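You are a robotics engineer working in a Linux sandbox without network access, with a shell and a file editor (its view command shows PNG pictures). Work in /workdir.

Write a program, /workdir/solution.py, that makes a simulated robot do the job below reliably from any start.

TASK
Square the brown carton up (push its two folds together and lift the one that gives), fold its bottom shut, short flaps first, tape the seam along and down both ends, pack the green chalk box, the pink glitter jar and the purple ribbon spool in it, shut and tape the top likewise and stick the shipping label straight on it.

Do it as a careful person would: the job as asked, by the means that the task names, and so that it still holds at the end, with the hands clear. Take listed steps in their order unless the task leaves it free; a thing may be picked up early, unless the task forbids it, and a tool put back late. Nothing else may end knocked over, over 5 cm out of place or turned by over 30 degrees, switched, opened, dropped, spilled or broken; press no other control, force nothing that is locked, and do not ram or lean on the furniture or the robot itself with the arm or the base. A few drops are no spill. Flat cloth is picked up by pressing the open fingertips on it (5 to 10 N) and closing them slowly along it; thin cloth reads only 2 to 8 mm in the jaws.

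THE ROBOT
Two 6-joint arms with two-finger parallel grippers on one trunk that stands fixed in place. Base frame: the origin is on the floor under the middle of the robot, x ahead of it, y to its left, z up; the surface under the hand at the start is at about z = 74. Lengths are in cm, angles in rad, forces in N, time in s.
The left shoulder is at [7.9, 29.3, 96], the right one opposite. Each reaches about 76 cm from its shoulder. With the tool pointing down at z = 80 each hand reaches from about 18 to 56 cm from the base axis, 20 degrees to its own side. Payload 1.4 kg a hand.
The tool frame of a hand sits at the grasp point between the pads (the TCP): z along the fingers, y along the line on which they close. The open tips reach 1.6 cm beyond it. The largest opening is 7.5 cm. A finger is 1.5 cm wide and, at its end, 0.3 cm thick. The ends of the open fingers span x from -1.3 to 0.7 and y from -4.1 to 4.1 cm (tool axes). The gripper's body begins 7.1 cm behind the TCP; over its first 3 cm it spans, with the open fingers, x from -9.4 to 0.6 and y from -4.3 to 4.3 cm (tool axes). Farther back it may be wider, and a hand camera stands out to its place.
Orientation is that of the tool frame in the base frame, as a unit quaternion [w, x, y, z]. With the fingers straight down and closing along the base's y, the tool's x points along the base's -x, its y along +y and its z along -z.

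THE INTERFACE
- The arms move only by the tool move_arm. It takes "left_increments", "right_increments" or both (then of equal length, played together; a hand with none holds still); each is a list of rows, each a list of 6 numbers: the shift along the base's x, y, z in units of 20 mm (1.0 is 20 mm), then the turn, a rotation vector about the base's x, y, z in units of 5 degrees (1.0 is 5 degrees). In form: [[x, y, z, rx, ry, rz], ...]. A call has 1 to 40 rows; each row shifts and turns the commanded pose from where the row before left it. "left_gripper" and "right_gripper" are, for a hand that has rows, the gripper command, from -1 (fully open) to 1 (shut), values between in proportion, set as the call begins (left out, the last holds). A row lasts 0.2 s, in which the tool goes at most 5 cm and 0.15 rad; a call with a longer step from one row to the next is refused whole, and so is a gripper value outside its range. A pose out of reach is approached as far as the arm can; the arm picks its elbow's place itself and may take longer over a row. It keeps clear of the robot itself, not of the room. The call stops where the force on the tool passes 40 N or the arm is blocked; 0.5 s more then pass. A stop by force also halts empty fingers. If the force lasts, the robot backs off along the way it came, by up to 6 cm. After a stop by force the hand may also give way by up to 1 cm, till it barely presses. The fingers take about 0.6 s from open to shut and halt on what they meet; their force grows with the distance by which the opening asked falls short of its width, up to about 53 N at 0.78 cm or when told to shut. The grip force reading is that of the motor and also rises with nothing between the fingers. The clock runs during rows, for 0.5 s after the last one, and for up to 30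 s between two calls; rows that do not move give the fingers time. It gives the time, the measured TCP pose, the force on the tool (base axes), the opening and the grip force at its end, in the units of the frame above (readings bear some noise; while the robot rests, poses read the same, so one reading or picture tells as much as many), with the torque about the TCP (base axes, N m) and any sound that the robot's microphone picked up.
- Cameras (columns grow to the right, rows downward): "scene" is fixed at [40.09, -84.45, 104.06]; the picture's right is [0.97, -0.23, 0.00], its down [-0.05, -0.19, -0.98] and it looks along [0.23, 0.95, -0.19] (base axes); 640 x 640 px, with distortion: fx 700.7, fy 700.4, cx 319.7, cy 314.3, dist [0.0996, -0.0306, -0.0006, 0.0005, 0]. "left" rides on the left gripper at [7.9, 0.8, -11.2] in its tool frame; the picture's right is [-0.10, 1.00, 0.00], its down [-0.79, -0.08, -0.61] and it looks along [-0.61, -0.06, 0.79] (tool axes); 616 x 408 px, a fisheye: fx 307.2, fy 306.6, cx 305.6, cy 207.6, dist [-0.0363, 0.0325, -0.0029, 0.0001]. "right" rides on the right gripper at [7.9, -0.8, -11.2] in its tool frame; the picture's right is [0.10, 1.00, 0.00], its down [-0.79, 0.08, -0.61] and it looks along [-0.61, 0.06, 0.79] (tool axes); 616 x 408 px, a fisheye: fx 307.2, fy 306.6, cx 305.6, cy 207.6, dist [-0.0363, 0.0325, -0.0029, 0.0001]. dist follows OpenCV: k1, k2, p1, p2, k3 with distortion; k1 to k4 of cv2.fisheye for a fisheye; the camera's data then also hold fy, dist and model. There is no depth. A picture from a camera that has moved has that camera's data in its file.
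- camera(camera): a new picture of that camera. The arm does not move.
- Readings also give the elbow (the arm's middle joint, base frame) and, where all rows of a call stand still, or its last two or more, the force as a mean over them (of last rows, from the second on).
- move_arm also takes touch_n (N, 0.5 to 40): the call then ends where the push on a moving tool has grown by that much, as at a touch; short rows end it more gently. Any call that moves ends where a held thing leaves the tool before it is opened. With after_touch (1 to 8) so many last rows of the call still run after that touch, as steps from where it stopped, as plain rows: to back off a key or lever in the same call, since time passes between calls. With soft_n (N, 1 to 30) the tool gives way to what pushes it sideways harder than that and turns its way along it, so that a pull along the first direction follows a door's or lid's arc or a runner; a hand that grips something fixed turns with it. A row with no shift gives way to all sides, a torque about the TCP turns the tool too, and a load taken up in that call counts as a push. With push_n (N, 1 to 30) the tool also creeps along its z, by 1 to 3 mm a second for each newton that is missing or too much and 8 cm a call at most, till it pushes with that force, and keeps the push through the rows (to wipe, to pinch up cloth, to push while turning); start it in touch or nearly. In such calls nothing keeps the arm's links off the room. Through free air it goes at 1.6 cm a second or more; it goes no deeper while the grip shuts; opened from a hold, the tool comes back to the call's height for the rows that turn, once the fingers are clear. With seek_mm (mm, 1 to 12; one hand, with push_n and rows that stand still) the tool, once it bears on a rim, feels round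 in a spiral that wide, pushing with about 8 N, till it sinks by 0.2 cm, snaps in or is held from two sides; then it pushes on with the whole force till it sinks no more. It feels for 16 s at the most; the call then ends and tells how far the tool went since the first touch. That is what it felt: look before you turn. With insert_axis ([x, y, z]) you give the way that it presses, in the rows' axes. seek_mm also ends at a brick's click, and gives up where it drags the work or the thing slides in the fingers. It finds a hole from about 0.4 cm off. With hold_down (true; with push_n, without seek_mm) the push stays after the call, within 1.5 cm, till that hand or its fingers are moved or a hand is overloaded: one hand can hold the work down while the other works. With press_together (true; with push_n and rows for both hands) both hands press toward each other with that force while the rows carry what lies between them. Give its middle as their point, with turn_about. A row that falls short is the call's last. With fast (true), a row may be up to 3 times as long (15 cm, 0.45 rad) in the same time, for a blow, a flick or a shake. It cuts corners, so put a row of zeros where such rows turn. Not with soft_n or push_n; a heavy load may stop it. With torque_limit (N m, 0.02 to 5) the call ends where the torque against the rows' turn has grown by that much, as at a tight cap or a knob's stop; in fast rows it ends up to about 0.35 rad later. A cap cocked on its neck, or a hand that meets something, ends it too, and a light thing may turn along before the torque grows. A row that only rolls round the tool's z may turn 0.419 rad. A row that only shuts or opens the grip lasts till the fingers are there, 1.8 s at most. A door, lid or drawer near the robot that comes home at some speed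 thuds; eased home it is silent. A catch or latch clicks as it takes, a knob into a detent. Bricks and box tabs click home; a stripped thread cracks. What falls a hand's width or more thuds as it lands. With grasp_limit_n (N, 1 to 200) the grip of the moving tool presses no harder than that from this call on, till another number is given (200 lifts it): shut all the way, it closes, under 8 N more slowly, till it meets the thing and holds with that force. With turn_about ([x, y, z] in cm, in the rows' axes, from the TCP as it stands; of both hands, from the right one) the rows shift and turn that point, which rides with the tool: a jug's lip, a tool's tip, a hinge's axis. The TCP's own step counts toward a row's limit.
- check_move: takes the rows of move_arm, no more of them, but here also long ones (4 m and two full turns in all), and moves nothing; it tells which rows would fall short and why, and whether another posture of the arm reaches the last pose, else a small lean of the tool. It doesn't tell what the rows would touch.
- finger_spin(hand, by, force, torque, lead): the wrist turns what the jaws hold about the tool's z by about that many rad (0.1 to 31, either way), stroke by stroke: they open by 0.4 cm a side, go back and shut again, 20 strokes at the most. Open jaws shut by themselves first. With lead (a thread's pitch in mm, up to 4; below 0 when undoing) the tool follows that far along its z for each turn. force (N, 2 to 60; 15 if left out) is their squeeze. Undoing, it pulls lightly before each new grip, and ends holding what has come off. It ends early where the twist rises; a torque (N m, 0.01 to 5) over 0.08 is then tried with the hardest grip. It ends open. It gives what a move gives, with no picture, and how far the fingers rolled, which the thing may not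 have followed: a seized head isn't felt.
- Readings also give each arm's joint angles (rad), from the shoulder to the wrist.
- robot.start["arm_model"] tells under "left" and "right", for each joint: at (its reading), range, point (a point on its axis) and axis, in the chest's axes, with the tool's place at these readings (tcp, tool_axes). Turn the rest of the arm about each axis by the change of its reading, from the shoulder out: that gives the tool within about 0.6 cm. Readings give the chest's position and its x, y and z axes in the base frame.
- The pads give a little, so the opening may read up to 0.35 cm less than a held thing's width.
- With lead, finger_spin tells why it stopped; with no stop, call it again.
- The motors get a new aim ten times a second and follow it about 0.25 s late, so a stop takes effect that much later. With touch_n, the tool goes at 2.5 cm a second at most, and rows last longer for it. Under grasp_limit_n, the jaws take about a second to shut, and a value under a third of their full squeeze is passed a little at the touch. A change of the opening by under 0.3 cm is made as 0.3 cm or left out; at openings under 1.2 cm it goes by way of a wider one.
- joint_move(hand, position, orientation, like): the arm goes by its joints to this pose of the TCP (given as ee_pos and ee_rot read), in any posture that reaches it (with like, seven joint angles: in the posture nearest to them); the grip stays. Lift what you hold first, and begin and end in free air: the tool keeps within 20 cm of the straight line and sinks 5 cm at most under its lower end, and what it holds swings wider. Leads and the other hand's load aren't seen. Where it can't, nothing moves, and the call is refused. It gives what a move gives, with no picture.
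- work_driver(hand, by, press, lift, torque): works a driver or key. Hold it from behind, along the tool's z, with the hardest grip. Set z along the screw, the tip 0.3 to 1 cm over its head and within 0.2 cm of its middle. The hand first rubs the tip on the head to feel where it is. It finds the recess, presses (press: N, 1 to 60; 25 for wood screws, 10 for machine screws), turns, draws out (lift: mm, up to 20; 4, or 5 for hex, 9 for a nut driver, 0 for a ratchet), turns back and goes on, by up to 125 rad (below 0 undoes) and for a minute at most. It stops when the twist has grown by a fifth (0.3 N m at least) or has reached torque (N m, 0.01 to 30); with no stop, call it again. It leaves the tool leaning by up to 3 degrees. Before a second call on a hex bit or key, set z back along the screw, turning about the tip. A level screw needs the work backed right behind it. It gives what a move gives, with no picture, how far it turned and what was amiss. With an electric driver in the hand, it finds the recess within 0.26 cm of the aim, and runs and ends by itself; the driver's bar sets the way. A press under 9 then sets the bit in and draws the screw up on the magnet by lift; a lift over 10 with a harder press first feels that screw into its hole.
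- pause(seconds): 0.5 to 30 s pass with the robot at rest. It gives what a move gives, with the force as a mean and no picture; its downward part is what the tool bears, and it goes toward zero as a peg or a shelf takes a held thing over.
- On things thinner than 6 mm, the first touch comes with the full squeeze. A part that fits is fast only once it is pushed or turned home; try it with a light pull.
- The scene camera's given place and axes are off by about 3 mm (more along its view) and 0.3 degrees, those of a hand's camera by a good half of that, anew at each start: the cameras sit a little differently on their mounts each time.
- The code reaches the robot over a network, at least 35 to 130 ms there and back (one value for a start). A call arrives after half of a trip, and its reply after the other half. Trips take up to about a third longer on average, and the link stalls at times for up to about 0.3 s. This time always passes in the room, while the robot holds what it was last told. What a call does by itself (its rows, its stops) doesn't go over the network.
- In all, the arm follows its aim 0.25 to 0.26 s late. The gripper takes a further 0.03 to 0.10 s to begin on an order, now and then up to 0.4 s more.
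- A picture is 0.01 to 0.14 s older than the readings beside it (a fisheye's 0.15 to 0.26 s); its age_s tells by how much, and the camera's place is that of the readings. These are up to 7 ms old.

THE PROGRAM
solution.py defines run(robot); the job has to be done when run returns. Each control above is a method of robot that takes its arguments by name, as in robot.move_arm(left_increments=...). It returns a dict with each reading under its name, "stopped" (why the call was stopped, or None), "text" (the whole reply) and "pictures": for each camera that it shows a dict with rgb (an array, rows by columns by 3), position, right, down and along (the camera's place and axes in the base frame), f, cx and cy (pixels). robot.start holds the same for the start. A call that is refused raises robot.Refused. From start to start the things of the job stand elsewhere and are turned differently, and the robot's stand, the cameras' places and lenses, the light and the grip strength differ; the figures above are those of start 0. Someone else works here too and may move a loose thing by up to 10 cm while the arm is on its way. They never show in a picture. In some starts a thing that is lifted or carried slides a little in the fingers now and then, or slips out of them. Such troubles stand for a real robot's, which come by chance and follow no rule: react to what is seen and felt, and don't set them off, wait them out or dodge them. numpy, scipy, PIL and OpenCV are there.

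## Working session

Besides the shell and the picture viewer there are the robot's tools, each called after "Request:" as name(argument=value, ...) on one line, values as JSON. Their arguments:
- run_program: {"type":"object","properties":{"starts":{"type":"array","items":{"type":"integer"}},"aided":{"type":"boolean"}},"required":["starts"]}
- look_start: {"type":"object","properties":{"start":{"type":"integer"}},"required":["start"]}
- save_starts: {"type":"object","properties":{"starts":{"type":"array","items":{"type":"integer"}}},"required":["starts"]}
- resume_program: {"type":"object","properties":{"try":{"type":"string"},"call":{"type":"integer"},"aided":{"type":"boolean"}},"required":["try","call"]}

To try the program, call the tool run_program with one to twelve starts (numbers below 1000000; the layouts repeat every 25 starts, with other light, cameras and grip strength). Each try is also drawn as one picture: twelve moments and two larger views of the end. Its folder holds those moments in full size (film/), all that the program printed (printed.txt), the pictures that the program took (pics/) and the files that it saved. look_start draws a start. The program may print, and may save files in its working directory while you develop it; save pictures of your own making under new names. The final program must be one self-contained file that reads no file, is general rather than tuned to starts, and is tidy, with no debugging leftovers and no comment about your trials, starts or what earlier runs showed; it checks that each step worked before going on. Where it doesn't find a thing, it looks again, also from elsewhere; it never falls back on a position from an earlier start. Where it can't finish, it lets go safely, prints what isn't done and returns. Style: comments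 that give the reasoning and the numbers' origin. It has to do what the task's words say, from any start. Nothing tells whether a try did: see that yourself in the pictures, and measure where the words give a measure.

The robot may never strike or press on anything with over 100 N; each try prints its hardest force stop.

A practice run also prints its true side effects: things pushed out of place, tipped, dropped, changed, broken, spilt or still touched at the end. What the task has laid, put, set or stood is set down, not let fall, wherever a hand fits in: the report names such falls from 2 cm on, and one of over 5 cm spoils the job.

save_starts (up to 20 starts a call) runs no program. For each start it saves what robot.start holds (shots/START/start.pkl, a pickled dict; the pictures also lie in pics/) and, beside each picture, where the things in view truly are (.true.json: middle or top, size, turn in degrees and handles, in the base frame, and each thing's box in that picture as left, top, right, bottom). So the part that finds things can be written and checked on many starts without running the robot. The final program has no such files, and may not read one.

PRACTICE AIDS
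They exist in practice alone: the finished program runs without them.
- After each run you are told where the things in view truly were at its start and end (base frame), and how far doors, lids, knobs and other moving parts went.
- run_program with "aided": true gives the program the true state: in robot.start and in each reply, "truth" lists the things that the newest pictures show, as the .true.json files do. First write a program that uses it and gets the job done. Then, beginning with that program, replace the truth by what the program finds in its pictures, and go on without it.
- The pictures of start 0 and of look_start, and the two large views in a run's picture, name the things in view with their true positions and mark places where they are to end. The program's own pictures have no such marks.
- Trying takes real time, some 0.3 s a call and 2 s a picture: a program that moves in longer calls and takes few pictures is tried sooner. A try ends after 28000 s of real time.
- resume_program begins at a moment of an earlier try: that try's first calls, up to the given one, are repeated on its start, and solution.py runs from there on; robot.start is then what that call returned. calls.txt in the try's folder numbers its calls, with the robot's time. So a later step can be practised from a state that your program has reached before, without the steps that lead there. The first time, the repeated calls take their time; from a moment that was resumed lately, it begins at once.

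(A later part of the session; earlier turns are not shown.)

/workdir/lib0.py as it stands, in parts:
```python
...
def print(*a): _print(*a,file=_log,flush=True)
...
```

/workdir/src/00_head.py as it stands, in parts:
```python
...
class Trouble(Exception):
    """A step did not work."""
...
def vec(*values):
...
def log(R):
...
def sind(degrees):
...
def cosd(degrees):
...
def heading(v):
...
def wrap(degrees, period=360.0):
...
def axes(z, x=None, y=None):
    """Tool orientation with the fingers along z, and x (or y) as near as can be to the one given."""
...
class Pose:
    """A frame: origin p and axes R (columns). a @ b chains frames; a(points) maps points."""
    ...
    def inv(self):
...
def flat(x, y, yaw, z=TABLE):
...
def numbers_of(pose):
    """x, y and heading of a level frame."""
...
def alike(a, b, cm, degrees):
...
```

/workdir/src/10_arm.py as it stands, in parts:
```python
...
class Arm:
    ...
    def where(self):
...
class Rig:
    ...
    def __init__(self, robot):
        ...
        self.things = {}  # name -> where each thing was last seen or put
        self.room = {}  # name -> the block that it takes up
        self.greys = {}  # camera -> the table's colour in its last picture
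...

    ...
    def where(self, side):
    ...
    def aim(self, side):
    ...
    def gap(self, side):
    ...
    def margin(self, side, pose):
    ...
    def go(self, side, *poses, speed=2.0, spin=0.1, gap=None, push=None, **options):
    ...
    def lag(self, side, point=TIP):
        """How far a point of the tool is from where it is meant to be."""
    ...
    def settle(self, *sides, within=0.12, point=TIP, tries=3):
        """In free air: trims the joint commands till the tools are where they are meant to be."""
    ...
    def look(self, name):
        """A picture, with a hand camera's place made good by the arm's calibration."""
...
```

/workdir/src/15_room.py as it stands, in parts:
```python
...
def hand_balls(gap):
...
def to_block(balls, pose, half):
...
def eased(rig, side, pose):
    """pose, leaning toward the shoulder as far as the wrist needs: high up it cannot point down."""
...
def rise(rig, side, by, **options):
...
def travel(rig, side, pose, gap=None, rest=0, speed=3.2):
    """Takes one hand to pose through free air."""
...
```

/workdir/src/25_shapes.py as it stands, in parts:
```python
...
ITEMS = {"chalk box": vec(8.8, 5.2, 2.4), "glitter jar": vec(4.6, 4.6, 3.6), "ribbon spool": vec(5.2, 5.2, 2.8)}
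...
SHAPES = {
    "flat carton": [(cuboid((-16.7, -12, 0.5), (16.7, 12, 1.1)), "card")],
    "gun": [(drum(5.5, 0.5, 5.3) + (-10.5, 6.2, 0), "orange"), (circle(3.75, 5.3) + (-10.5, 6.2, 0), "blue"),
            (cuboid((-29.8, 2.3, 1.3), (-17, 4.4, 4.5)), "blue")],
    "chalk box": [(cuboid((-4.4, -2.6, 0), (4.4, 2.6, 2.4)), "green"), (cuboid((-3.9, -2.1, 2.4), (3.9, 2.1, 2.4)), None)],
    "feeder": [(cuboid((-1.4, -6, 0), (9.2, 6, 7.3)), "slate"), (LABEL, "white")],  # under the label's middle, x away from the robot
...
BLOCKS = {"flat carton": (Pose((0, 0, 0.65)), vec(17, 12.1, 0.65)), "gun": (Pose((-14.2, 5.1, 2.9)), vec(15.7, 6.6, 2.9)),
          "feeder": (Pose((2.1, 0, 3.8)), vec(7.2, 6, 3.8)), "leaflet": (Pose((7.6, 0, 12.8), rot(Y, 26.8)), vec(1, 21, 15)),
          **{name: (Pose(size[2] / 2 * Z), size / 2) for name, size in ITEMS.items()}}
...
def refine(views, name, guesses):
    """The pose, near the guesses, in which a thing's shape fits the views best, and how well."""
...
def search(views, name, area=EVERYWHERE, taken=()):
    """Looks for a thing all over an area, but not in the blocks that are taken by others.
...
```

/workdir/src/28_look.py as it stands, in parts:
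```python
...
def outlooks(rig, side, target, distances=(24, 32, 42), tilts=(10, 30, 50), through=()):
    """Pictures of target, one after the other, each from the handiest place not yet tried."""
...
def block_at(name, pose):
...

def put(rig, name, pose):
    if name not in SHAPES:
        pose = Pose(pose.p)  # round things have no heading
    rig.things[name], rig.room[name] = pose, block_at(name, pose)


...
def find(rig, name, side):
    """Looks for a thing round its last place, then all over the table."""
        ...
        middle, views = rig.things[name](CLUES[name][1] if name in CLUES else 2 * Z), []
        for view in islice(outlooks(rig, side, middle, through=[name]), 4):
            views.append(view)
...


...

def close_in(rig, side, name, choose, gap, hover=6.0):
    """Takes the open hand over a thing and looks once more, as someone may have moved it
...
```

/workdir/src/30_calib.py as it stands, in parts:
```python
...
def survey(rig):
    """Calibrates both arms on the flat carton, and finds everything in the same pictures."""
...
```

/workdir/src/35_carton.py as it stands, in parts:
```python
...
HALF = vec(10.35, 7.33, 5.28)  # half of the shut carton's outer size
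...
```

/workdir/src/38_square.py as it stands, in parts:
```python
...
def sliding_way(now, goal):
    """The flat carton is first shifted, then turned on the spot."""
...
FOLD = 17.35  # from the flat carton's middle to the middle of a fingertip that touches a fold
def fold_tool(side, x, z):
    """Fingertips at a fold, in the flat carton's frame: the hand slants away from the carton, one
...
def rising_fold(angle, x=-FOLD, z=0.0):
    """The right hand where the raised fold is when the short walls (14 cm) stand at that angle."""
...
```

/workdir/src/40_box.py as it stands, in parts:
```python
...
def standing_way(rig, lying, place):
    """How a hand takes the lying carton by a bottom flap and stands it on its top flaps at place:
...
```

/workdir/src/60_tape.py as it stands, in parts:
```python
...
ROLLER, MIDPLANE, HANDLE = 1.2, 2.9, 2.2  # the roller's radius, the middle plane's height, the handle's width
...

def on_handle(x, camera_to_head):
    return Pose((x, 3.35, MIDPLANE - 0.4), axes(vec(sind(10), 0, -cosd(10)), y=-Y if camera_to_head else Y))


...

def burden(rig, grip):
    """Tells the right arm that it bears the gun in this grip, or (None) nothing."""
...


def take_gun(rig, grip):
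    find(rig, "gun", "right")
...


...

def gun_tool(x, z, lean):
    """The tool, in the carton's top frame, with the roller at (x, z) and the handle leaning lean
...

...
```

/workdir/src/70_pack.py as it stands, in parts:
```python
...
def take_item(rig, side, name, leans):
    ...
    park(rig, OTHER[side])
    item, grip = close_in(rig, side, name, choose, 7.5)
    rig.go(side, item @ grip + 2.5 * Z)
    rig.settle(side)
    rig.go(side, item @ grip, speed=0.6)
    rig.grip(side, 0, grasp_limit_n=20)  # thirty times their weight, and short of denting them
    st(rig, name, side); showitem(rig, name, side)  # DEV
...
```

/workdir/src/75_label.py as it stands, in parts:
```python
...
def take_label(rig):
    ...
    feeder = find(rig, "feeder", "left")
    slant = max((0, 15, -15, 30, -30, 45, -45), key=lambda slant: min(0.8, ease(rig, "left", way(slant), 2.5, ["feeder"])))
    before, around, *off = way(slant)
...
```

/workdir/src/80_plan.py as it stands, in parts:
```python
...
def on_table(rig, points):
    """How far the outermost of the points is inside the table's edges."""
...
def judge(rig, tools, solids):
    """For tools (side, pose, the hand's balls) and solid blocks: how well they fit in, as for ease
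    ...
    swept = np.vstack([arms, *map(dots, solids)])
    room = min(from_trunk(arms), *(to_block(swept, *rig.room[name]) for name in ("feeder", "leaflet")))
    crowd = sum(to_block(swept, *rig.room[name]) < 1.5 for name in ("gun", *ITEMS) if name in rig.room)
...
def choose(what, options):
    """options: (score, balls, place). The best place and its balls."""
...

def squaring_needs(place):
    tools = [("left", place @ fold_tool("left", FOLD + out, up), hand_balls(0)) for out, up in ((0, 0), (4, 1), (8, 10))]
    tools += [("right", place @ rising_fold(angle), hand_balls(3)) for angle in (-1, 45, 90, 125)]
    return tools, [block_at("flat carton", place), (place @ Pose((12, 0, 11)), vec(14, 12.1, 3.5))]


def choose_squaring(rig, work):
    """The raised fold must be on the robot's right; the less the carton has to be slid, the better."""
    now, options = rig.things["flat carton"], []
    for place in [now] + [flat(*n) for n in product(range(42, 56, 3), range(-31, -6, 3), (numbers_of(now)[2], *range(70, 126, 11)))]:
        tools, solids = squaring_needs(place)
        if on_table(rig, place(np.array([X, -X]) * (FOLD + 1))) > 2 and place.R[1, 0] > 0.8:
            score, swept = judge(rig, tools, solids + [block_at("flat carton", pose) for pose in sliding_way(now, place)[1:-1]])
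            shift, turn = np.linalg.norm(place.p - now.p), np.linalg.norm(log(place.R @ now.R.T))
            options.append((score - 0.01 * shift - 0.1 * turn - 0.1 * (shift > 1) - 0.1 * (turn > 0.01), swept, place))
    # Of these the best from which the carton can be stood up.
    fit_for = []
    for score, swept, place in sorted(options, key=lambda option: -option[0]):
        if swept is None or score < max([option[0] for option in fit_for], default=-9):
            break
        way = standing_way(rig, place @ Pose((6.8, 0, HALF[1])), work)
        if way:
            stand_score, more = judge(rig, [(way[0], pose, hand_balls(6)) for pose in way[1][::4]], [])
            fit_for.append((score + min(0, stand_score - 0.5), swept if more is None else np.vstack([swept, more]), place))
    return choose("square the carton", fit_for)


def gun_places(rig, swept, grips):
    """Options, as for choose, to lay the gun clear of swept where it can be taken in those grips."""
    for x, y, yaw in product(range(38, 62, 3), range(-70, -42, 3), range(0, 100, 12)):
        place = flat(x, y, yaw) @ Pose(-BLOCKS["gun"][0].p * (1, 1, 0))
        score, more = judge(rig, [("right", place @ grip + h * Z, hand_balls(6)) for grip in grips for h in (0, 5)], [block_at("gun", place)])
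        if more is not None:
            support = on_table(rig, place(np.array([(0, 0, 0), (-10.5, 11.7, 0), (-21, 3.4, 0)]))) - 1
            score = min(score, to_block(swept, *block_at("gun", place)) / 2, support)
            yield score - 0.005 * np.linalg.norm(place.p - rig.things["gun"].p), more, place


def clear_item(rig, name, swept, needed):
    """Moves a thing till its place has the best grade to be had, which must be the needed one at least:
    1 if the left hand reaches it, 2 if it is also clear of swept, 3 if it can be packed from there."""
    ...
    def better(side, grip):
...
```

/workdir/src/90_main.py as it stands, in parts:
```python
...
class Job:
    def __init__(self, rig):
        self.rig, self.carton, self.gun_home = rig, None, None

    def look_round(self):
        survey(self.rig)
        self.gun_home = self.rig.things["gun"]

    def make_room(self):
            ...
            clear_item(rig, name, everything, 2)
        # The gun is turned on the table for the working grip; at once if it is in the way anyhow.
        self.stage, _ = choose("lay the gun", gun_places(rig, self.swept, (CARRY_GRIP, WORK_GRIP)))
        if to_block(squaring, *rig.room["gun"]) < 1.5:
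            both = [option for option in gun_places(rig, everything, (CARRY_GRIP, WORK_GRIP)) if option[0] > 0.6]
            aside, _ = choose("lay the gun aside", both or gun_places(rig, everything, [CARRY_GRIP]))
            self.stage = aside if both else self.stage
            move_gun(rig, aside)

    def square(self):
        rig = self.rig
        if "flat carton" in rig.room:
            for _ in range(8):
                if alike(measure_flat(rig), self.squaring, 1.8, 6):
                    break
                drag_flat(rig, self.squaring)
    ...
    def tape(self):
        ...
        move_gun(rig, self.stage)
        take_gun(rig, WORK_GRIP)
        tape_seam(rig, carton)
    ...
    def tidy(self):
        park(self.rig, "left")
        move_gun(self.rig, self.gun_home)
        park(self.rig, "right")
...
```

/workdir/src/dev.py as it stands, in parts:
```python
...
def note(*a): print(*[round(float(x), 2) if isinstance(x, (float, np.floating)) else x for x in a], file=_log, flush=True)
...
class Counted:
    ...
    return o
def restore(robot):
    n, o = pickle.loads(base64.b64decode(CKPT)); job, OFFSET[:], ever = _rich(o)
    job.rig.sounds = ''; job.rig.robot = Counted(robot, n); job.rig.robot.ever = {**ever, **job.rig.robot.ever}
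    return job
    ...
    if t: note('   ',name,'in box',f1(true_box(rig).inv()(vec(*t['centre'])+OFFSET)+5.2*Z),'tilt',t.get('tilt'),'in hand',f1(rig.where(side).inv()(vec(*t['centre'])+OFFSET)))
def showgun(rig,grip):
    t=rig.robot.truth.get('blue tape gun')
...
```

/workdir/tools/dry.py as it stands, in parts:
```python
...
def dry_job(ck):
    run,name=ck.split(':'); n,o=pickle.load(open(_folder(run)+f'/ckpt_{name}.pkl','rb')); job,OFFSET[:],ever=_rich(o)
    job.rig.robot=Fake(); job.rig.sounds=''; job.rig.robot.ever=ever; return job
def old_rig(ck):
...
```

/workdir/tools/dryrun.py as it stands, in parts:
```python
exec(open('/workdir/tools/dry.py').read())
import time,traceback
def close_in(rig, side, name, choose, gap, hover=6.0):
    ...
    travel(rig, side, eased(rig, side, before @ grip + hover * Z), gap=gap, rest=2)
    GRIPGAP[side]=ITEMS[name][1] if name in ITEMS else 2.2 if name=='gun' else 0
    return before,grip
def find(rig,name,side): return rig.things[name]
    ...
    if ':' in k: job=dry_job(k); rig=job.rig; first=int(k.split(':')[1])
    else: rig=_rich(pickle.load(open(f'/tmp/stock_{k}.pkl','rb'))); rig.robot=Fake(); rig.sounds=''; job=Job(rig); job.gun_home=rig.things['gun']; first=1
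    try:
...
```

```bash
cd /workdir; cat > /tmp/e3.py <<'EOF'
exec(open('/workdir/tools/sub.py').read())
# feeder as two blocks
sub('25_shapes.py','''          "feeder": (Pose((2.1, 0, 3.8)), vec(7.2, 6, 3.8)), "leaflet"''','''          "feeder": (Pose((3.9, 0, 3.8)), vec(5.4, 6, 3.8)), "label": (Pose(7.4 * Z), vec(5, 3.1, 0.3)),
          "leaflet"''')
sub('28_look.py','''    rig.things[name], rig.room[name] = pose, block_at(name, pose)
''','''    rig.things[name] = pose
    rig.room.update({part: block_at(part, pose) for part in parts_of(name)})
''')
sub('28_look.py','''def put(rig, name, pose):''','''def parts_of(name):
    return (name, "label") if name == "feeder" else (name,)


def put(rig, name, pose):''')
sub('28_look.py','outlooks(rig, side, middle, through=[name])','outlooks(rig, side, middle, through=parts_of(name))')
sub('75_label.py','2.5, ["feeder"])','2.5, parts_of("feeder"))')
sub('80_plan.py','for name in ("feeder", "leaflet")','for name in ("feeder", "label", "leaflet")')
# close_in
between('28_look.py','def close_in(',None,'''def in_place(rig, side, name):
    """Whether the hand's camera shows a thing about where it is on record; the record is then made exact."""
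    before, view = rig.things[name], rig.look(side)
    if name in SHAPES:
        now, quality = refine([view], name, [before])
    else:
        now, quality = search([view], name, (before.p[:2] - 5, before.p[:2] + 5))
    note("  hover", rig.robot.n, name, now and numbers_of(before.inv() @ now), quality); showerr(rig, name, now)  # DEV
    if quality > 0.35 and alike(now, before, 1.5, 8):
        put(rig, name, now)
        return True
    return False


def close_in(rig, side, name, choose, gap, hover=6.0):
    """Takes the open fingers down round a thing, in the grip (in its frame) that choose(its pose)
    gives, and returns that grip. Someone may move it meanwhile, so the hand looks from above and once
    more when it is down; it does without that only if a search has just found the thing unmoved."""
    def tool(up):
        return eased(rig, side, rig.things[name] @ grip + up * Z)

    unmoved = False
    for _ in range(6):
        grip = choose(rig.things[name])
        travel(rig, side, tool(hover), gap=gap, rest=2)
        if in_place(rig, side, name) or unmoved:
            rig.go(side, tool(2.5))
            rig.settle(side)
            rig.go(side, tool(0), speed=0.6, rest=2)
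            if rig.lag(side)[2] < 0.7 and (in_place(rig, side, name) or unmoved):
                rig.go(side, tool(0), speed=0.5)
                return grip
            rise(rig, side, hover, speed=1.2)
        before = rig.things[name]
        unmoved = alike(find(rig, name, side), before, 0.7, 4)
    raise Trouble(f"the {name} does not stay in its place")
''')
sub('70_pack.py','''    item, grip = close_in(rig, side, name, choose, 7.5)
    rig.go(side, item @ grip + 2.5 * Z)
    rig.settle(side)
    rig.go(side, item @ grip, speed=0.6)
''','''    grip = close_in(rig, side, name, choose, 7.5)
''')
# gun
between('60_tape.py','def on_handle(','def burden(','''def on_handle(x, lean, camera_to_head=False):
    return Pose((x, 3.35, MIDPLANE - 0.4), axes(vec(sind(lean), 0, -cosd(lean)), y=-Y if camera_to_head else Y))


# Only the working grip lets the wrist lead the gun along the seam, but it takes a gun only near by and
# turned to the left. The others reach ever farther, and hold it ever farther from its weight.
WORK_GRIP = on_handle(-19, 10, True)
CARRY_GRIPS = [on_handle(*at) for at in ((-21.5, 10), (-21.5, 25), (-22, 40), (-24, 48))]


def carry_grip(rig, *places):
    """The first grip in which the gun is easily reached at all these places, or else the best."""
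    return max(CARRY_GRIPS, key=lambda grip: min(0.15, *(rig.margin("right", place @ grip) for place in places)))


''')
between('60_tape.py','def take_gun(','def gun_tool(','''def take_gun(rig, choose):
    find(rig, "gun", "right")
    grip = close_in(rig, "right", "gun", choose, 6.0, hover=7)
    rig.homes.setdefault("gun", rig.things["gun"])
    rig.grip("right", 0, grasp_limit_n=200)
    st(rig, 'gun', 'right')  # DEV
    if not -0.4 < rig.gap("right") - HANDLE < 0.7:
        raise Trouble("missed the gun's handle")
    burden(rig, grip)
    del rig.room["gun"]
    rise(rig, "right", 5, speed=1.0)
    showgun(rig, grip)  # DEV


def lay_gun(rig, place):
    grip = rig.arms["right"].holds[1]
    travel(rig, "right", eased(rig, "right", place @ grip + 4 * Z), speed=2.2)
    rig.settle("right")
    showgun(rig, grip)  # DEV
    rig.go("right", eased(rig, "right", place @ grip), speed=0.6)
    burden(rig, None)
    rig.grip("right", 6.0)
    put(rig, "gun", place)
    rise(rig, "right", 7)


def move_gun(rig, place):
    for _ in range(3):
        if alike(rig.things["gun"], place, 2.5, 8):
            return
        take_gun(rig, lambda gun: carry_grip(rig, gun, place))
        lay_gun(rig, place)
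        find(rig, "gun", "right")
    raise Trouble("the gun does not come to lie where it should")


''')
sub('10_arm.py','''        self.room = {}  # name''','''        self.homes = {}  # name -> where a tool was first taken from
        self.room = {}  # name''')
sub('90_main.py','''        self.rig, self.carton, self.gun_home = rig, None, None''','''        self.rig, self.carton = rig, None''')
sub('90_main.py','''        survey(self.rig)
        self.gun_home = self.rig.things["gun"]
''','''        survey(self.rig)
''')
sub('90_main.py','move_gun(self.rig, self.gun_home)','move_gun(self.rig, self.rig.homes["gun"])')
sub('90_main.py','take_gun(rig, WORK_GRIP)','take_gun(rig, lambda gun: WORK_GRIP)')
between('90_main.py','''        # The gun is turned on the table''','''    def square(self):''','''        # The gun is turned on the table for the working grip; at once if it is in the way anyhow.
        grip = carry_grip(rig, rig.things["gun"])
        self.stage, _ = choose("lay the gun", gun_places(rig, self.swept, (grip, WORK_GRIP)))
        if to_block(squaring, *rig.room["gun"]) < 1.5:
            both = [option for option in gun_places(rig, everything, (grip, WORK_GRIP)) if option[0] > 0.85]
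            aside, _ = choose("lay the gun aside", both or gun_places(rig, everything, [grip]))
            self.stage = aside if both else self.stage
            move_gun(rig, aside)

''')
between('80_plan.py','def gun_places(','def clear_item(','''def gun_places(rig, swept, grips):
    """Options, as for choose, to lay the gun clear of swept where it can be taken in those grips."""
    for x, y, yaw in product(range(38, 75, 3), range(-70, -39, 3), range(-24, 100, 12)):
        place = flat(x, y, yaw) @ Pose(-BLOCKS["gun"][0].p * (1, 1, 0))
        score, more = judge(rig, [("right", place @ grip + h * Z, hand_balls(6)) for grip in grips for h in (0, 5)], [block_at("gun", place)])
        if more is not None:
            # It lies on its side plate; the handle may stand out over the table's edge.
            support = on_table(rig, place(np.array([(0, 0, 0), (-10.5, 11.7, 0), (-16, 3.4, 0)]))) / 4
            score = min(score, to_block(swept, *block_at("gun", place)) / 2, support)
            yield score - 0.005 * np.linalg.norm(place.p - rig.things["gun"].p), more, place


''')
sub('dev.py','def showgun(','''def showerr(rig,name,now):
    t=rig.robot.truth.get({**NAMES,'gun':'blue tape gun'}[name])
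    if t and now is not None:
        c=now((-14.15,5.05,0)) if name=='gun' else now.p
        note('      err',f1((rig.where('right' if name=='gun' else 'left').R.T@((c-vec(*t['centre'])-OFFSET)*(1,1,0)))[:2]),'yaw %.1f'%wrap(heading(now.R[:,0])-t['yaw'],180) if name in SHAPES else '')
def showgun(''')
sub('dev.py',"job.rig.sounds = ''; job.rig.robot = Counted(robot, n)","upgrade(job); job.rig.sounds = ''; job.rig.robot = Counted(robot, n)")
sub('dev.py','def restore(robot):','''def upgrade(job):
    if not hasattr(job.rig,'homes'): job.rig.homes={'gun':job.gun_home}
    put(job.rig,'feeder',job.rig.things['feeder'])
def restore(robot):''')
sub('/workdir/tools/dry.py',"job.rig.robot=Fake(); job.rig.sounds=''","upgrade(job); job.rig.robot=Fake(); job.rig.sounds=''")
sub('/workdir/tools/dryrun.py','''    GRIPGAP[side]=ITEMS[name][1] if name in ITEMS else 2.2 if name=='gun' else 0
    return before,grip''','''    rig.go(side,eased(rig,side,before@grip+2.5*Z),eased(rig,side,before@grip))
    if name=='gun': print('   gun grip',f1(grip.p),'%.0f'%np.degrees(np.arcsin(grip.R[0,2])),'eased by %.0f'%np.degrees(np.linalg.norm(log(rig.aim(side).R@(before@grip).R.T))))
    GRIPGAP[side]=ITEMS[name][1] if name in ITEMS else 2.2 if name=='gun' else 0
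    return grip''')
sub('/workdir/tools/dryrun.py',"job.gun_home=rig.things['gun']; first=1","job.gun_home=rig.things['gun']; upgrade(job); first=1")
# squaring planner
between('80_plan.py','def squaring_needs(','def gun_places(','''def squaring_needs(place):
    tools = [("left", place @ fold_tool("left", FOLD + out, up), hand_balls(0)) for out, up in ((0, 0), (0.9, -0.5), (0.9, 3.5), (4, 1), (8, 10))]
    tools += [("right", place @ fold_tool("right", -FOLD - 0.9, up), hand_balls(1)) for up in (-0.5, 3.5)]
    tools += [("right", place @ rising_fold(angle), hand_balls(3)) for angle in (45, 90, 125)]
    return tools, [block_at("flat carton", place), (place @ Pose((12, 0, 11)), vec(14, 12.1, 3.5))]


def choose_squaring(rig, work):
    """The raised fold must be on the robot's right; the less the carton has to be slid, the better."""
    now, options = rig.things["flat carton"], []
    for place in [now] + [flat(*n) for n in product(range(42, 56, 3), range(-31, -6, 3), (numbers_of(now)[2], *range(70, 126, 11)))]:
        tools, solids = squaring_needs(place)
        if on_table(rig, place(np.array([X, -X]) * (FOLD + 1))) > 2 and place.R[1, 0] > 0.8:
            score, swept = judge(rig, tools, solids + [block_at("flat carton", pose) for pose in sliding_way(now, place)[1:-1]])
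            if swept is not None and place is not now:  # sliding may end a little off
                score = min(score, 0.6 + min(judge(rig, *squaring_needs(place + 1.5 * off))[0] for off in (X, -X, Y, -Y)))
            shift, turn = np.linalg.norm(place.p - now.p), np.linalg.norm(log(place.R @ now.R.T))
            options.append((score - 0.01 * shift - 0.1 * turn - 0.1 * (shift > 1) - 0.1 * (turn > 0.01), swept, place))
    # Of these the best from which the carton can be stood up.
    fit_for = []
    for score, swept, place in sorted(options, key=lambda option: -option[0]):
        if swept is None or score < max([option[0] for option in fit_for], default=-9):
            break
        way = standing_way(rig, place @ Pose((6.8, 0, HALF[1])), work)
        if way:
            stand_score, more = judge(rig, [(way[0], pose, hand_balls(6)) for pose in way[1][::4]], [])
            fit_for.append((score + min(0, stand_score - 0.5), swept if more is None else np.vstack([swept, more]), place))
    return choose("square the carton", fit_for)


''')
sub('90_main.py','''                if alike(measure_flat(rig), self.squaring, 1.8, 6):
''','''                now = measure_flat(rig)
                if alike(now, self.squaring, 0.8, 3) or alike(now, self.squaring, 2.2, 7) and judge(rig, *squaring_needs(now))[0] > 0.4:
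''')
EOF
python3 /tmp/e3.py; ./build.py; (python3 tools/dryrun.py 088_start111:1 088_start105:1 088_start102:1 24 088_start109:1 088_start100:1 088_start101:1 > /tmp/d1.txt 2>&1 &  python3 tools/dryrun.py 088_start104:1 088_start106:1 088_start107:1 088_start110:1 18 19 082_start13:1 082_start16:1 > /tmp/d2.txt 2>&1; wait); cat /tmp/d1.txt /tmp/d2.txt | grep -v "stand \|fold and tape" | cut -c1-150
```

```text
== 088_start111:1
  place to pack [40. -2. 60.] 0.72
  place to square the carton [ 42. -25.  92.] 0.61
  catch up 1 left [-9.5 59.8 14.8] [-60.7  -2.8 151.5]
  moves glitter jar left [36.7 -5.8  0. ] [38. 22. 20.] 3
  catch up 6 left [-12.1  31.1  15.9] [-64.2  -6.7 127.3]
  catch up 12 left [-19.9  49.1  16.3] [-11.9  -8.9  81.1]
  moves chalk box left [46.2  2.1 97. ] [48. 24. 60.] 3
  catch up 17 left [-24.   26.4  17.2] [-20.8  -8.3 117. ]
  place to lay the gun [ 53.  -50.9  24. ] 1.08
  place to lay the gun aside [ 83.8 -74.9 -12. ] 1.02
  catch up 23 right [-26.9  15.   15. ] [  3.7  34.1 -35.7]
   gun grip -24.0 3.4 2.5 48 eased by 8
  catch up 28 right [-34.6  15.7  17.2] [ 5.6 30.1  9.1]
  catch up 33 left [-1.2 -1.5 -0.2] [-2.   1.1 -1.2]
  catch up 35 right [-0.1  1.1  0.1] [ 1.4  0.3 -1.9]
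  catch up 37 right [-22.2 -16.6  18.8] [-20.5 -12.5 101.6]
  catch up 45 right [-0.1  1.1  0.1] [ 1.4  0.5 -2. ]
  catch up 47 left [-10.4  63.   18.5] [  7.2 -17.3 -14.5]
  catch up 49 right [-20.7 -11.3  18.8] [-20.3 -12.4 101.6]
  catch up 57 left [-14.9  58.9  19.6] [ 49.8 -12.2  -2.4]
  catch up 59 right [-15.4  -7.   20.8] [-45.  -13.8  -2.9]
  dry#65 square_up:135  l e=[-0.07, 0.01, 0.03, 0.14] r e=[-0.07, -0.03, -0.03, -0.15]
  dry#66 arc:109  r e=[-0.07, -0.03, -0.04, -0.16] l e=[-0.07, 0.01, 0.04, 0.15]
  dry#67 arc:109  r e=[-0.07, -0.03, -0.03, -0.13] l e=[-0.06, 0.01, 0.03, 0.14]
  catch up 80 left [-8.9 52.4  2.5] [ 53.1 -12.9   8.5]
  catch up 82 right [ -6.7 -27.   -3.3] [-19.2  -8.7  -4.3]
time 42 rows 524
== 088_start105:1
  place to pack [40.  0. 70.] 0.41
  place to square the carton [ 42. -31.  81.] 0.77
  catch up 1 left [-18.1  43.7  16.8] [-38.2 -30.6 103.3]
  moves chalk box left [43.9  5.9 72.2] [38. 20. 40.] 3
  catch up 6 left [-13.1  30.4  18.3] [-48.  -21.8 133.5]
  catch up 12 left [-32.   40.1  16.3] [-0.3  0.3 15.4]
  moves glitter jar left [59.8 10.9  0. ] [44. 14.  0.] 3
  catch up 17 left [-16.3  37.2  17.5] [-0.9 -2.  15.4]
  catch up 23 left [-31.1  54.9  17.5] [ 3.1 13.3 30.3]
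  moves ribbon spool left [58.6 -4.1  0. ] [50. 22.  0.] 3
  catch up 28 left [-22.5  28.8  18.9] [ 3.6 12.4 30. ]
  place to lay the gun [ 53.  -47.9  24. ] 1.08
  place to lay the gun aside [ 79.2 -66.1   0. ] 1.07
  catch up 34 right [-26.1  10.7  14.9] [ -1.7  20.9 -23.1]
   gun grip -22.0 3.4 2.5 40 eased by 0
  catch up 39 right [-31.7  10.7  17.3] [ 1.9 22.2 -2.1]
  catch up 44 left [ 0.5 -0.3  0.7] [ 1.5 -2.4  0.3]
  catch up 46 right [-0.9  0.4  0.2] [ 1.1  0.5 -1.4]
  catch up 48 right [-24.1 -22.1  19.1] [-11.6 -16.6  57. ]
  catch up 56 right [-0.9  0.4  0.2] [ 1.   0.6 -1.4]
  catch up 58 left [-0.4 74.2 19.8] [ 3.7  7.9 59.9]
  catch up 60 right [-30.4 -14.5  18.9] [ 18.  -14.7 -90.7]
  dry#61 move:63  r m=0.39 arm=0.3
  catch up 68 left [-18.1  63.4  21.3] [ 44.3 -19.1   6.7]
  catch up 70 right [-12.4  -1.9  20.9] [-46.3 -10.1   8.1]
  dry#76 square_up:135  l e=[-0.09, -0.0, 0.02, 0.11] r e=[-0.07, -0.03, -0.04, -0.15]
  dry#77 arc:109  r e=[-0.07, -0.03, -0.04, -0.16] l e=[-0.09, 0.01, 0.02, 0.12]
  dry#78 arc:109  r e=[-0.07, -0.03, -0.03, -0.13] l e=[-0.08, 0.0, 0.02, 0.11]
  catch up 91 left [-9.6 58.4  2.8] [33.  -4.2 30.2]
  catch up 93 right [ -6.6 -18.2  -1. ] [-52.5 -16.4  46. ]
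time 42 rows 583
== 088_start102:1
  place to pack [42.  0. 70.] -0.67
  place to square the carton [ 48. -16.  92.] 0.86
  catch up 1 left [-22.2  43.7  14.9] [-51.7 -17.2 128.1]
  moves glitter jar left [48.8 10.   0. ] [42. 32. 20.] 3
  catch up 6 left [-16.1  20.7  16.1] [-44.4 -25.  109.5]
  catch up 12 left [-36.5  50.2  16.1] [ 4.  32.  14.4]
  dry#13 close_in:6  l m=0.93 feeder=0.5
  dry#14 take_item:59  l m=0.93 feeder=0.5
  moves chalk box left [ 66.    2.8 -13.4] [52. 32.  0.] 3
  catch up 17 left [-23.3  20.3  17.7] [-1.1 31.3  1.4]
  place to lay the gun [ 70.5 -47.8  36. ] 1.06
  catch up 23 left [-0.9 -1.3 -0.2] [-3.2  0.5  1.9]
  catch up 25 left [-28.2  55.4  18.1] [ 3.3 13.5 45.8]
  catch up 27 right [-19.  -17.6  19.8] [-16.  -18.6  76.1]
  catch up 35 left [-20.8  49.7  20.1] [ 46.8 -10.4  -0.1]
  catch up 37 right [-21.6 -16.1  20.7] [-49.3 -16.9   2.5]
  catch up 58 left [-14.9  43.2   3.2] [ 50.1 -11.5  10.7]
  catch up 60 right [-14.4 -24.1   4.9] [-69.7 -27.6  20.3]
time 23 rows 390
== 24
  place to pack [36. -2. 50.] 0.8
  place to square the carton [ 42. -31.  81.] 0.81
  catch up 1 left [-8.8 49.8 17. ] [ -3.  -17.4  21.6]
  moves chalk box left [ 38.    1.  -20.7] [ 42.  24. 100.] 3
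  catch up 6 left [-15.1  29.9  18.2] [ 12.2 -13.3 -99. ]
  catch up 12 left [-26.   67.5  16.6] [14.4 23.9 60.2]
  moves glitter jar left [ 53.1 -16.4   0. ] [52. 24.  0.] 3
  catch up 17 left [-24.9  27.   17.9] [15.5 24.1 59.4]
  place to lay the gun [ 55.5 -50.8  36. ] 1.05
  catch up 23 left [-0.  -0.2  0.3] [ 1.9 -1.5  0.8]
  catch up 25 right [-17.5 -12.8  19.4] [-22.7 -11.9 116.5]
  catch up 33 right [-0.  -0.1  0.6] [-2.2  0.1  2.2]
  catch up 35 left [-13.2  65.6  19.2] [ 10.6   4.9 116.4]
  catch up 37 right [-17.3  -4.3  19.3] [-22.8 -11.5 116.4]
  catch up 45 left [-18.2  63.5  20.8] [ 44.9 -20.    7.7]
  catch up 47 right [-11.8  -1.9  20.5] [-49.3 -11.4  12.2]
  dry#53 square_up:135  l e=[-0.09, -0.0, 0.02, 0.11] r e=[-0.07, -0.03, -0.04, -0.15]
  dry#54 arc:109  r e=[-0.07, -0.03, -0.04, -0.16] l e=[-0.09, 0.01, 0.02, 0.12]
  dry#55 arc:109  r e=[-0.07, -0.03, -0.03, -0.13] l e=[-0.08, 0.0, 0.02, 0.11]
  catch up 68 left [-9.6 58.7  2.3] [33.7 -4.8 31.1]
  catch up 70 right [ -6.2 -18.5  -1.2] [-55.1 -18.   50.3]
time 21 rows 495
== 088_start109:1
  place to pack [40.  0. 70.] 0.85
  place to square the carton [ 45. -25.  81.] 0.82
  catch up 1 left [-24.   41.9  16.3] [-51.1 -20.1 128.2]
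  moves ribbon spool left [50.5 10.9  0. ] [38. 32. 20.] 3
  catch up 6 left [-11.6  20.1  17.6] [-43.2 -27.4 109.8]
  catch up 12 left [-19.9  51.4  16.8] [-10.  -10.8  62. ]
  moves chalk box left [ 47.8  -1.  118.8] [38. 22. 60.] 3
  catch up 17 left [-12.9  28.   18.2] [-19.1 -10.7 120.3]
  place to lay the gun [ 53.  -68.9  24. ] 1.06
  catch up 23 left [-0.1 -0.6  0.6] [-1.7 -1.8  1.1]
  catch up 25 right [-24.6 -26.7  19.3] [-13.7 -16.   69.7]
  catch up 33 right [-0.4  1.   0.5] [ 2.4 -0.4 -4.1]
  catch up 35 left [-5.9 66.1 19.1] [-5.2 -3.  76.6]
  catch up 37 right [-30.4 -15.9  19.1] [-19.3 -12.7  99.2]
  catch up 45 left [-21.   58.7  20.8] [ 44.2 -17.1   8.8]
  catch up 47 right [-14.9  -7.4  21.4] [-45.3  -9.3   5.2]
  dry#53 square_up:135  r e=[-0.07, -0.02, -0.03, -0.12]
  dry#54 arc:109  r e=[-0.08, -0.02, -0.03, -0.12]
  catch up 68 left [-12.6  53.5   2.4] [32.6 -1.9 31.7]
  catch up 70 right [-10.6 -25.3  -1.7] [-34.9 -12.4  17.9]
time 22 rows 437
== 088_start100:1
  place to pack [36. -4. 60.] 1.0
  place to square the carton [ 45. -22.  81.] 0.65
  place to lay the gun [ 64.5 -50.8  36. ] 1.1
  place to lay the gun aside [ 59. -69.  12.] 0.98
  catch up 1 right [-18.   -0.3  16.2] [ -0.9 -14.1  -9.7]
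   gun grip -21.5 3.4 2.5 10 eased by 0
  catch up 6 right [-8.8 17.4 18.9] [ -1.8 -13.1 -12.1]
  catch up 11 right [ 1.1 -1.1  1.2] [-3.  -4.  -0.2]
  catch up 13 right [-21.6 -42.6  19.6] [-13.3 -16.1  86.4]
  catch up 21 right [ 1.3 -1.   1.2] [-3.1 -4.   0.1]
  catch up 23 left [-3.6 67.  19.4] [ 10.1   7.5 150.1]
  catch up 25 right [-31.2 -22.3  19.9] [ 6.4  7.  56.6]
  dry#31 move:63  l m=0.10 arm=-1.3
  dry#32 park:87  l m=0.13 arm=-0.4
  catch up 33 left [-0.4 -0.9  0.4] [-2.   0.6  2.7]
  catch up 35 right [ 1.3 -1.   1.2] [-3.1 -4.   0.1]
  catch up 37 left [-21.6  58.7  18.9] [ 6.1 11.5 80.2]
  catch up 39 right [-13.  -14.6  19.7] [-17.1 -15.9 106.2]
  catch up 47 left [-20.2  56.1  20.3] [ 46.4 -16.2  11.5]
  catch up 49 right [-13.6 -11.5  20.7] [-49.3 -14.6  10.7]
  dry#56 arc:109  r e=[-0.07, -0.02, -0.03, -0.11]
  catch up 70 left [-12.1  49.6   3.3] [ 52.  -12.6  12. ]
  catch up 72 right [ -9.3 -28.8  -1.7] [-36.2 -17.5  23.8]
time 26 rows 514
== 088_start101:1
  place to pack [40.  0. 60.] 0.68
  place to square the carton [ 48. -22.  81.] 0.51
  catch up 1 left [-17.9  45.8  16.6] [-48.9 -14.5 139.2]
  moves glitter jar left [44.8  4.9  0. ] [38. 32. 40.] 3
  catch up 6 left [-10.5  19.   17.7] [-35.2 -27.4 101.6]
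  catch up 12 left [-9.6 56.2 16.7] [  5.1 -33.3 -13.7]
  moves chalk box left [38.4 -4.5 10.2] [46. 28. 40.] 3
  catch up 17 left [-17.6  24.4  17.9] [ 14.1 -31.1 -42.9]
  catch up 23 left [-30.2  48.9  17.1] [12.7 11.2 71.9]
  moves ribbon spool left [57.3  1.1  0. ] [38. 20.  0.] 3
  catch up 28 left [-10.7  30.5  18.4] [13.1 11.4 71.2]
  place to lay the gun [ 59.  -62.9  24. ] 1.09
  place to lay the gun aside [ 53. -72.  12.] 1.03
  catch up 34 right [-23.8  -8.1  15.3] [ 1.8 -8.2 -8.8]
   gun grip -21.5 3.4 2.5 10 eased by 0
  catch up 39 right [-5.3 22.1 17.9] [ 3.5 -9.9 -9.4]
  catch up 44 left [ 0.1 -0.5  0.6] [ 3.6 -0.  -3.3]
  catch up 46 right [-0.8  0.6 -0. ] [0.9 0.5 1.8]
  catch up 48 right [-26.9 -32.8  18.6] [  7.6 -16.9 -37.3]
  catch up 56 right [-0.7  0.7 -0. ] [0.9 0.4 2.2]
  catch up 58 left [-11.4  65.8  19.7] [  1.1   6.8 -13.1]
  catch up 60 right [-31.2 -23.6  18.3] [ 21.1 -13.7 -96. ]
  catch up 68 left [ 0.1 -0.5  0.6] [ 3.8  0.  -3.3]
  catch up 70 right [-0.7  0.7 -0. ] [0.9 0.4 2.2]
  catch up 72 left [-13.1  58.2  19.7] [ 5.1  6.8 27.4]
  catch up 74 right [-29.5 -16.2  18.5] [ 12.9 -16.7 -56.8]
  catch up 82 left [ 0.1 -0.5  0.6] [ 3.7 -0.1 -3.3]
  catch up 84 right [-0.7  0.7 -0. ] [0.9 0.4 2.2]
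  catch up 86 left [-8.  62.6 19.4] [-20.  -12.7 125. ]
  catch up 88 right [-35.1 -22.2  18.4] [ 1.6 12.7 71.6]
  catch up 96 left [-24.4  53.7  20.1] [ 47.8 -21.3   4.3]
  catch up 98 right [-18.5 -10.8  20.7] [-46.6 -11.7  10.7]
  catch up 119 left [-18.9  51.7  -1.9] [ 47.5 -32.8 -22.6]
  catch up 121 right [-13.9 -30.9  -3.5] [-20.   -8.8  -0.5]
time 30 rows 905
== 088_start104:1
  place to pack [36. -4. 50.] 1.06
  place to square the carton [ 42.  -22.   71.8] 0.78
  catch up 1 left [-23.7  45.6  16.7] [-12.2 -12.1  85.9]
  moves chalk box left [51.2  5.3 91.7] [32. 32. 80.] 3
  catch up 6 left [-5.9 17.7 18.1] [-13.8 -13.1  97.2]
  catch up 12 left [-31.8  45.5  16.1] [-63.  -19.5 118.3]
  moves ribbon spool left [59.4  8.   0. ] [ 40.  30. 160.] 3
  catch up 17 left [-13.7  22.6  18.1] [ 11.1 -46.7 -25.4]
  place to lay the gun [ 64.5 -50.8  36. ] 1.11
  place to lay the gun aside [ 56. -69.  12.] 1.11
  catch up 23 right [-12.9   0.1  15.8] [ -1.6 -12.7  -5.4]
   gun grip -21.5 3.4 2.5 10 eased by 0
  catch up 28 right [-5.6 18.3 18.4] [ -1.8 -11.7  -8. ]
  catch up 33 left [-0.8 -0.1  0.4] [ 1.  -0.5 -1.8]
  catch up 35 right [ 1.  -0.3  0.6] [-3.4 -2.5  3.7]
  catch up 37 right [-14.7 -33.   19.3] [-13.4 -18.   81.6]
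  catch up 45 left [-20.2  57.3  20.3] [ 44.5 -23.   14.8]
  catch up 47 right [ -8.  -11.5  20.3] [-51.1 -10.5  22.9]
  catch up 68 left [-18.8  52.    0.1] [ 52.3 -53.9 -46.7]
  catch up 70 right [-10.4 -21.7   0.2] [-70.2 -43.8  80.2]
time 36 rows 462
== 088_start106:1
  place to pack [36. -4. 50.] 0.98
  place to square the carton [ 48. -25.  81.] 0.77
  catch up 1 left [-3.9 49.4 17.1] [-31.6 -33.5  79.3]
  moves chalk box left [31.3  0.5 94.9] [32. 30. 60.] 3
  catch up 6 left [-5.6 19.8 18.3] [-42.2 -27.5 112. ]
  catch up 12 left [-17.1  49.5  16. ] [-53.7 -16.6 139.7]
  moves glitter jar left [44.5  2.3  0. ] [  40.   28. -100.] 3
  catch up 17 left [-12.8  23.5  17.7] [  37.6  -26.5 -107.5]
  place to lay the gun [ 64.5 -50.8  36. ] 1.11
  place to lay the gun aside [ 55.2 -75.1   0. ] 0.98
  catch up 23 right [-16.8   3.5  16.2] [ -0.3  -9.8 -24.2]
   gun grip -21.5 3.4 2.5 10 eased by 0
  catch up 28 right [-6.9 20.2 18.9] [-2.2 -9.2  0.9]
  catch up 33 left [ 0.2 -0.2  0.8] [ 1.1 -2.5 -2. ]
  catch up 35 right [-0.6  0.1  0.7] [-3.   0.   0.4]
  catch up 37 right [-22.3 -30.8  19.4] [-13.  -20.1  59.7]
  catch up 45 right [-0.5  0.2  0.7] [-3.1  0.   0.7]
  catch up 47 left [-5.6 69.2 19.4] [-3.2 -5.1 57.5]
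  dry#48 drag_flat:66  r m=0.10 arm=0.5
  catch up 49 right [-35.3 -19.8  19.6] [ 2.4  7.7 59.8]
  dry#49 catch_up:253  r m=0.10 arm=0.5
  dry#50 move:63  r m=0.11 arm=-0.3
  catch up 57 left [-23.8  58.1  20.9] [ 44.6 -19.5   4.9]
  catch up 59 right [-18.   -7.8  20.7] [-50.4 -11.3  11. ]
  dry#65 square_up:135  r e=[-0.08, -0.02, -0.03, -0.11]
  dry#66 arc:109  r e=[-0.08, -0.02, -0.03, -0.11]
  catch up 80 left [-18.3  56.   -0.9] [ 44.4 -30.2 -22. ]
  catch up 82 right [-13.8 -27.1  -2.8] [-22.2 -11.7  -1.3]
time 41 rows 579
== 088_start107:1
  place to pack [40.  0. 60.] 0.84
  place to square the carton [ 48. -22.  81.] 0.83
  catch up 1 left [-13.4  37.8  17.4] [ 17.4 -36.4 -44.3]
  moves chalk box left [40.8 16.2 45.5] [36. 32.  0.] 3
  catch up 6 left [-8.  20.  18.5] [ -0.4 -39.2  -1.6]
  catch up 12 left [-14.7  49.8  15.5] [-55.  -12.7 139. ]
  moves glitter jar left [40.9  3.5  0. ] [36. 24. 20.] 3
  catch up 17 left [-10.1  28.7  16.7] [-47.8 -21.2 120.6]
  place to lay the gun [ 62.  -62.9  24. ] 1.09
  place to lay the gun aside [ 68. -66.  12.] 0.79
  catch up 23 right [-32.   -5.9  15.1] [1.1 8.8 1.3]
   gun grip -21.5 3.4 2.5 25 eased by 0
  catch up 28 right [-20.2  17.4  17.9] [  3.1   7.1 -13. ]
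  catch up 33 left [-0.6 -0.9  0.3] [-0.9 -0.3 -1.4]
  catch up 35 right [-0.7  2.2  0.3] [ 2.6  1.3 -0.7]
  catch up 37 left [-9.1 62.4 19. ] [-24.3  -9.6 124. ]
  catch up 39 right [-36.5 -24.   18.5] [ 0.5 14.  36.4]
  catch up 47 left [-24.7  55.6  20.5] [ 45.9 -17.3   7. ]
  catch up 49 right [-18.5  -9.6  21.7] [-45.8  -8.2   7.5]
  catch up 70 left [-19.1  53.6  -1.5] [ 46.3 -28.5 -19.7]
  catch up 72 right [-14.2 -28.   -1.9] [-37.2 -10.2  20.4]
time 32 rows 468
== 088_start110:1
  place to pack [36. -4. 40.] 1.11
  place to square the carton [ 42.  -28.   74.1] 0.97
  catch up 1 left [-18.8  43.6  16.8] [-1.4  2.5 14.3]
  moves chalk box left [ 47.4   8.2 -13.3] [32. 30. 20.] 3
  catch up 6 left [-3.3 22.4 18. ] [ -1.8   1.6 -19.2]
  place to lay the gun [ 62.  -56.9  24. ] 1.11
  place to lay the gun aside [ 56.  -65.9  24. ] 0.45
  catch up 12 right [-17.2   7.5  16. ] [  2.4 -10.1 -16.4]
   gun grip -21.5 3.4 2.5 10 eased by 0
  catch up 17 right [-8.5 20.4 18.7] [  3.6 -10.7 -23.3]
  catch up 22 left [-0.1 -1.2  0.2] [-2.8 -2.1  1.1]
  catch up 24 right [-0.7  0.6  0.6] [ 0.2 -0.4 -0. ]
  catch up 26 right [-20.1 -26.5  19.5] [-22.6 -11.5 104.1]
  catch up 34 left [-20.6  62.3  20.7] [ 43.  -18.1  15.9]
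  catch up 36 right [-10.   -5.3  21.4] [-48.1  -8.5  15.6]
  dry#42 square_up:135  r e=[-0.06, -0.02, -0.03, -0.12]
  dry#43 arc:109  r e=[-0.07, -0.02, -0.03, -0.13]
  catch up 57 left [-19.   57.4   0.5] [ 52.9 -49.6 -42.9]
  catch up 59 right [ -8.8 -22.6  -1.9] [-37.2 -13.4  22.1]
time 25 rows 359
== 18
  place to pack [38. -4. 50.] 1.0
  place to square the carton [ 42. -16. 103.] 0.36
  catch up 1 left [-20.6  31.5  16.6] [-40.9 -21.1 108.2]
  moves chalk box left [45.9 19.7 63. ] [32. 26. 60.] 3
  catch up 6 left [-6.7 25.1 17.7] [-41.7 -20.7 111.3]
  catch up 12 left [-7.  56.3 15.2] [-55.9  -2.8 152.6]
  moves glitter jar left [34.2 -2.8  0. ] [40. 24. 60.] 3
  catch up 17 left [-13.7  28.8  16.6] [-35.9 -24.7  97. ]
  catch up 23 left [-19.5  49.6  15.9] [-52.   -9.2 138.7]
  moves ribbon spool left [46.2  3.8  0. ] [48. 26. 80.] 3
  catch up 28 left [-21.7  26.7  17.5] [-23.3 -31.5  64. ]
  place to lay the gun [ 53.  -47.9  24. ] 1.09
  catch up 34 left [-0.7 -1.1 -0.4] [ 0.2  3.1 -1.4]
  catch up 36 right [-26.6 -31.9  19.3] [-11.1 -19.4  56.6]
  catch up 44 right [ 0.  -0.3  1. ] [-2.6 -0.1  2. ]
  catch up 46 left [-14.8  52.5  18.6] [-18.7  -9.3 111.6]
  catch up 48 right [-15.8 -19.5  19.6] [-11.3 -19.5  56.6]
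  catch up 56 left [-10.5  50.2  19.1] [ 52.5  -9.4 -12.8]
  catch up 58 right [-19.3 -17.   20.6] [-46.6 -20.3  -8.1]
  dry#64 square_up:135  l e=[-0.05, 0.01, 0.04, 0.15] r e=[-0.07, -0.03, -0.03, -0.14]
  dry#65 arc:109  r e=[-0.08, -0.03, -0.03, -0.15] l e=[-0.05, 0.02, 0.05, 0.16]
  dry#66 arc:109  r e=[-0.07, -0.03, -0.03, -0.12] l e=[-0.05, 0.02, 0.04, 0.15]
  catch up 79 left [-6.6 41.6  3.4] [ 69.6 -25.9 -15.7]
  catch up 81 right [ -7.3 -25.7   3.5] [-53.4 -15.2  -4.4]
time 23 rows 498
== 19
  place to pack [36. -6. 30.] 1.08
  place to square the carton [ 42.  -22.   93.8] 0.84
  catch up 1 left [-12.5  41.   16.8] [ -0.9 -12.1  12.4]
  moves chalk box left [ 41.4  11.4 -14.1] [40. 32. 80.] 3
  catch up 6 left [-13.6  22.5  17.9] [ 12.1  -9.  -81.1]
  place to lay the gun [ 56.  -65.9  24. ] 1.12
  place to lay the gun aside [ 53. -72.  12.] 0.9
  catch up 12 right [-12.1  -4.   16. ] [ -1.5 -12.8   4.6]
   gun grip -21.5 3.4 2.5 10 eased by 0
  catch up 17 right [-3.5 21.  18.5] [ -1.3 -12.2  -7.3]
  catch up 22 left [-0.5 -0.8  0.1] [-1.2  0.8 -1.9]
  catch up 24 right [ 0.3 -0.4  0.7] [-2.8 -2.8  4.4]
  catch up 26 right [ -9.8 -38.6  19.5] [ -9.3 -18.9  60.4]
  catch up 34 left [-13.5  56.   20. ] [ 48.6 -12.1  -5.6]
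  catch up 36 right [-15.7 -10.6  20.3] [-47.3 -20.4   2.6]
  dry#42 square_up:135  l e=[-0.06, 0.01, 0.03, 0.14] r e=[-0.07, -0.03, -0.03, -0.15]
  dry#43 arc:109  r e=[-0.07, -0.03, -0.04, -0.15] l e=[-0.06, 0.01, 0.04, 0.15]
  dry#44 arc:109  r e=[-0.07, -0.03, -0.03, -0.12] l e=[-0.06, 0.01, 0.03, 0.13]
  catch up 57 left [-8.1 49.3  2.9] [ 51.9 -13.6   6.7]
  catch up 59 right [ -7.3 -20.8   2.2] [-35.9  -7.3 -25.3]
time 26 rows 367
== 082_start13:1
  place to pack [38. -4. 50.] 1.16
  place to square the carton [ 48.  -16.   84.4] 0.91
  catch up 1 left [-25.2  40.5  15.6] [-50.5 -17.3 127.2]
  moves glitter jar left [51.4 12.7  0. ] [32. 38. 20.] 3
  catch up 6 left [-6.1 14.  16.6] [-51.5 -22.9 104.7]
  place to lay the gun [ 53. -66.  12.] 1.12
  place to lay the gun aside [ 53. -66.  12.] 1.12
  catch up 12 right [-16.9  -5.9  15.6] [-1.8 -8.   8.6]
   gun grip -21.5 3.4 2.5 10 eased by 0
  catch up 17 right [-4.5 16.2 18.4] [  2.1  -7.7 -12.8]
  catch up 22 left [-0.9 -1.4  0.4] [-2.6  1.1  0.7]
  catch up 24 right [-0.5  0.5  0.1] [ 0.2  1.8 -1.5]
  catch up 26 left [-13.4  51.2  19.3] [-18.1 -11.7  95.1]
  catch up 28 right [-28.9 -24.8  18.5] [-20.2 -14.8  92.8]
  catch up 36 left [-23.7  49.6  20.7] [ 45.8 -13.4   5.8]
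  catch up 38 right [-19.4 -16.2  20.3] [-47.9  -9.9   5. ]
  catch up 59 left [-16.3  43.2   3.5] [ 50.7 -11.3   9.4]
  catch up 61 right [-15.4 -24.1   4.5] [-67.8 -23.3  15.4]
time 28 rows 378
== 082_start16:1
  place to pack [40. -2. 60.] 0.98
  place to square the carton [ 42. -28.  81.] 0.64
  catch up 1 left [-18.2  45.1  17.4] [ -3.  -12.5  26.5]
  moves chalk box left [ 46.5   7.8 155.3] [38. 32. 80.] 3
  catch up 6 left [-13.   18.3  18.4] [-16.8 -10.7 100.5]
  catch up 12 left [-32.5  56.8  16.4] [ 6.4 19.1 46.5]
  moves ribbon spool left [59.6 -3.1  0. ] [46. 30.  0.] 3
  catch up 17 left [-20.2  22.1  18.3] [ 4.  15.5 46.7]
  place to lay the gun [ 62.  -56.9  24. ] 1.07
  place to lay the gun aside [ 59. -69.  12.] 0.26
  catch up 23 right [-21.9   6.5  15.7] [  3.6  -9.5 -17.5]
   gun grip -21.5 3.4 2.5 10 eased by 0
  catch up 28 right [-9.4 19.4 18.5] [  1.5 -11.   -9.2]
  catch up 33 left [-1.7 -1.   0.4] [-2.2  0.3  1.6]
  catch up 35 right [0.5 0.8 0.7] [-0.4 -1.4  2.3]
  catch up 37 right [-27.7 -30.2  18.9] [ 12.5 -18.6 -62.5]
  catch up 45 right [0.7 0.9 0.7] [-0.4 -1.4  2.6]
  catch up 47 left [-4.9 68.1 19.1] [ 4.7 11.5 25.7]
  catch up 49 right [-23.9  -9.4  19.1] [ -4.3 -19.5  26.3]
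  catch up 57 left [-1.8 -1.   0.5] [-2.   0.4  1.6]
  catch up 59 right [0.7 0.8 0.7] [-0.5 -1.5  2.6]
  catch up 61 left [ 0.3 73.2 19.2] [-1.5 -2.  66. ]
  catch up 63 right [-29.3 -14.1  18.9] [ 16.4 -17.9 -82.2]
  catch up 71 left [-18.2  62.7  20.6] [ 46.2 -16.8  10.3]
  catch up 73 right [-11.   -4.2  21. ] [-47.4 -12.9  11.8]
  dry#79 square_up:135  r e=[-0.07, -0.03, -0.03, -0.14]
  dry#80 arc:109  r e=[-0.07, -0.03, -0.04, -0.15] l e=[-0.09, 0.0, 0.02, 0.11]
  dry#81 arc:109  r e=[-0.07, -0.03, -0.03, -0.12]
  catch up 94 left [-10.2  56.2   3.3] [ 51.9 -13.2  10.6]
  catch up 96 right [ -7.  -22.   -1.9] [-36.5 -14.9  25. ]
time 29 rows 680
```

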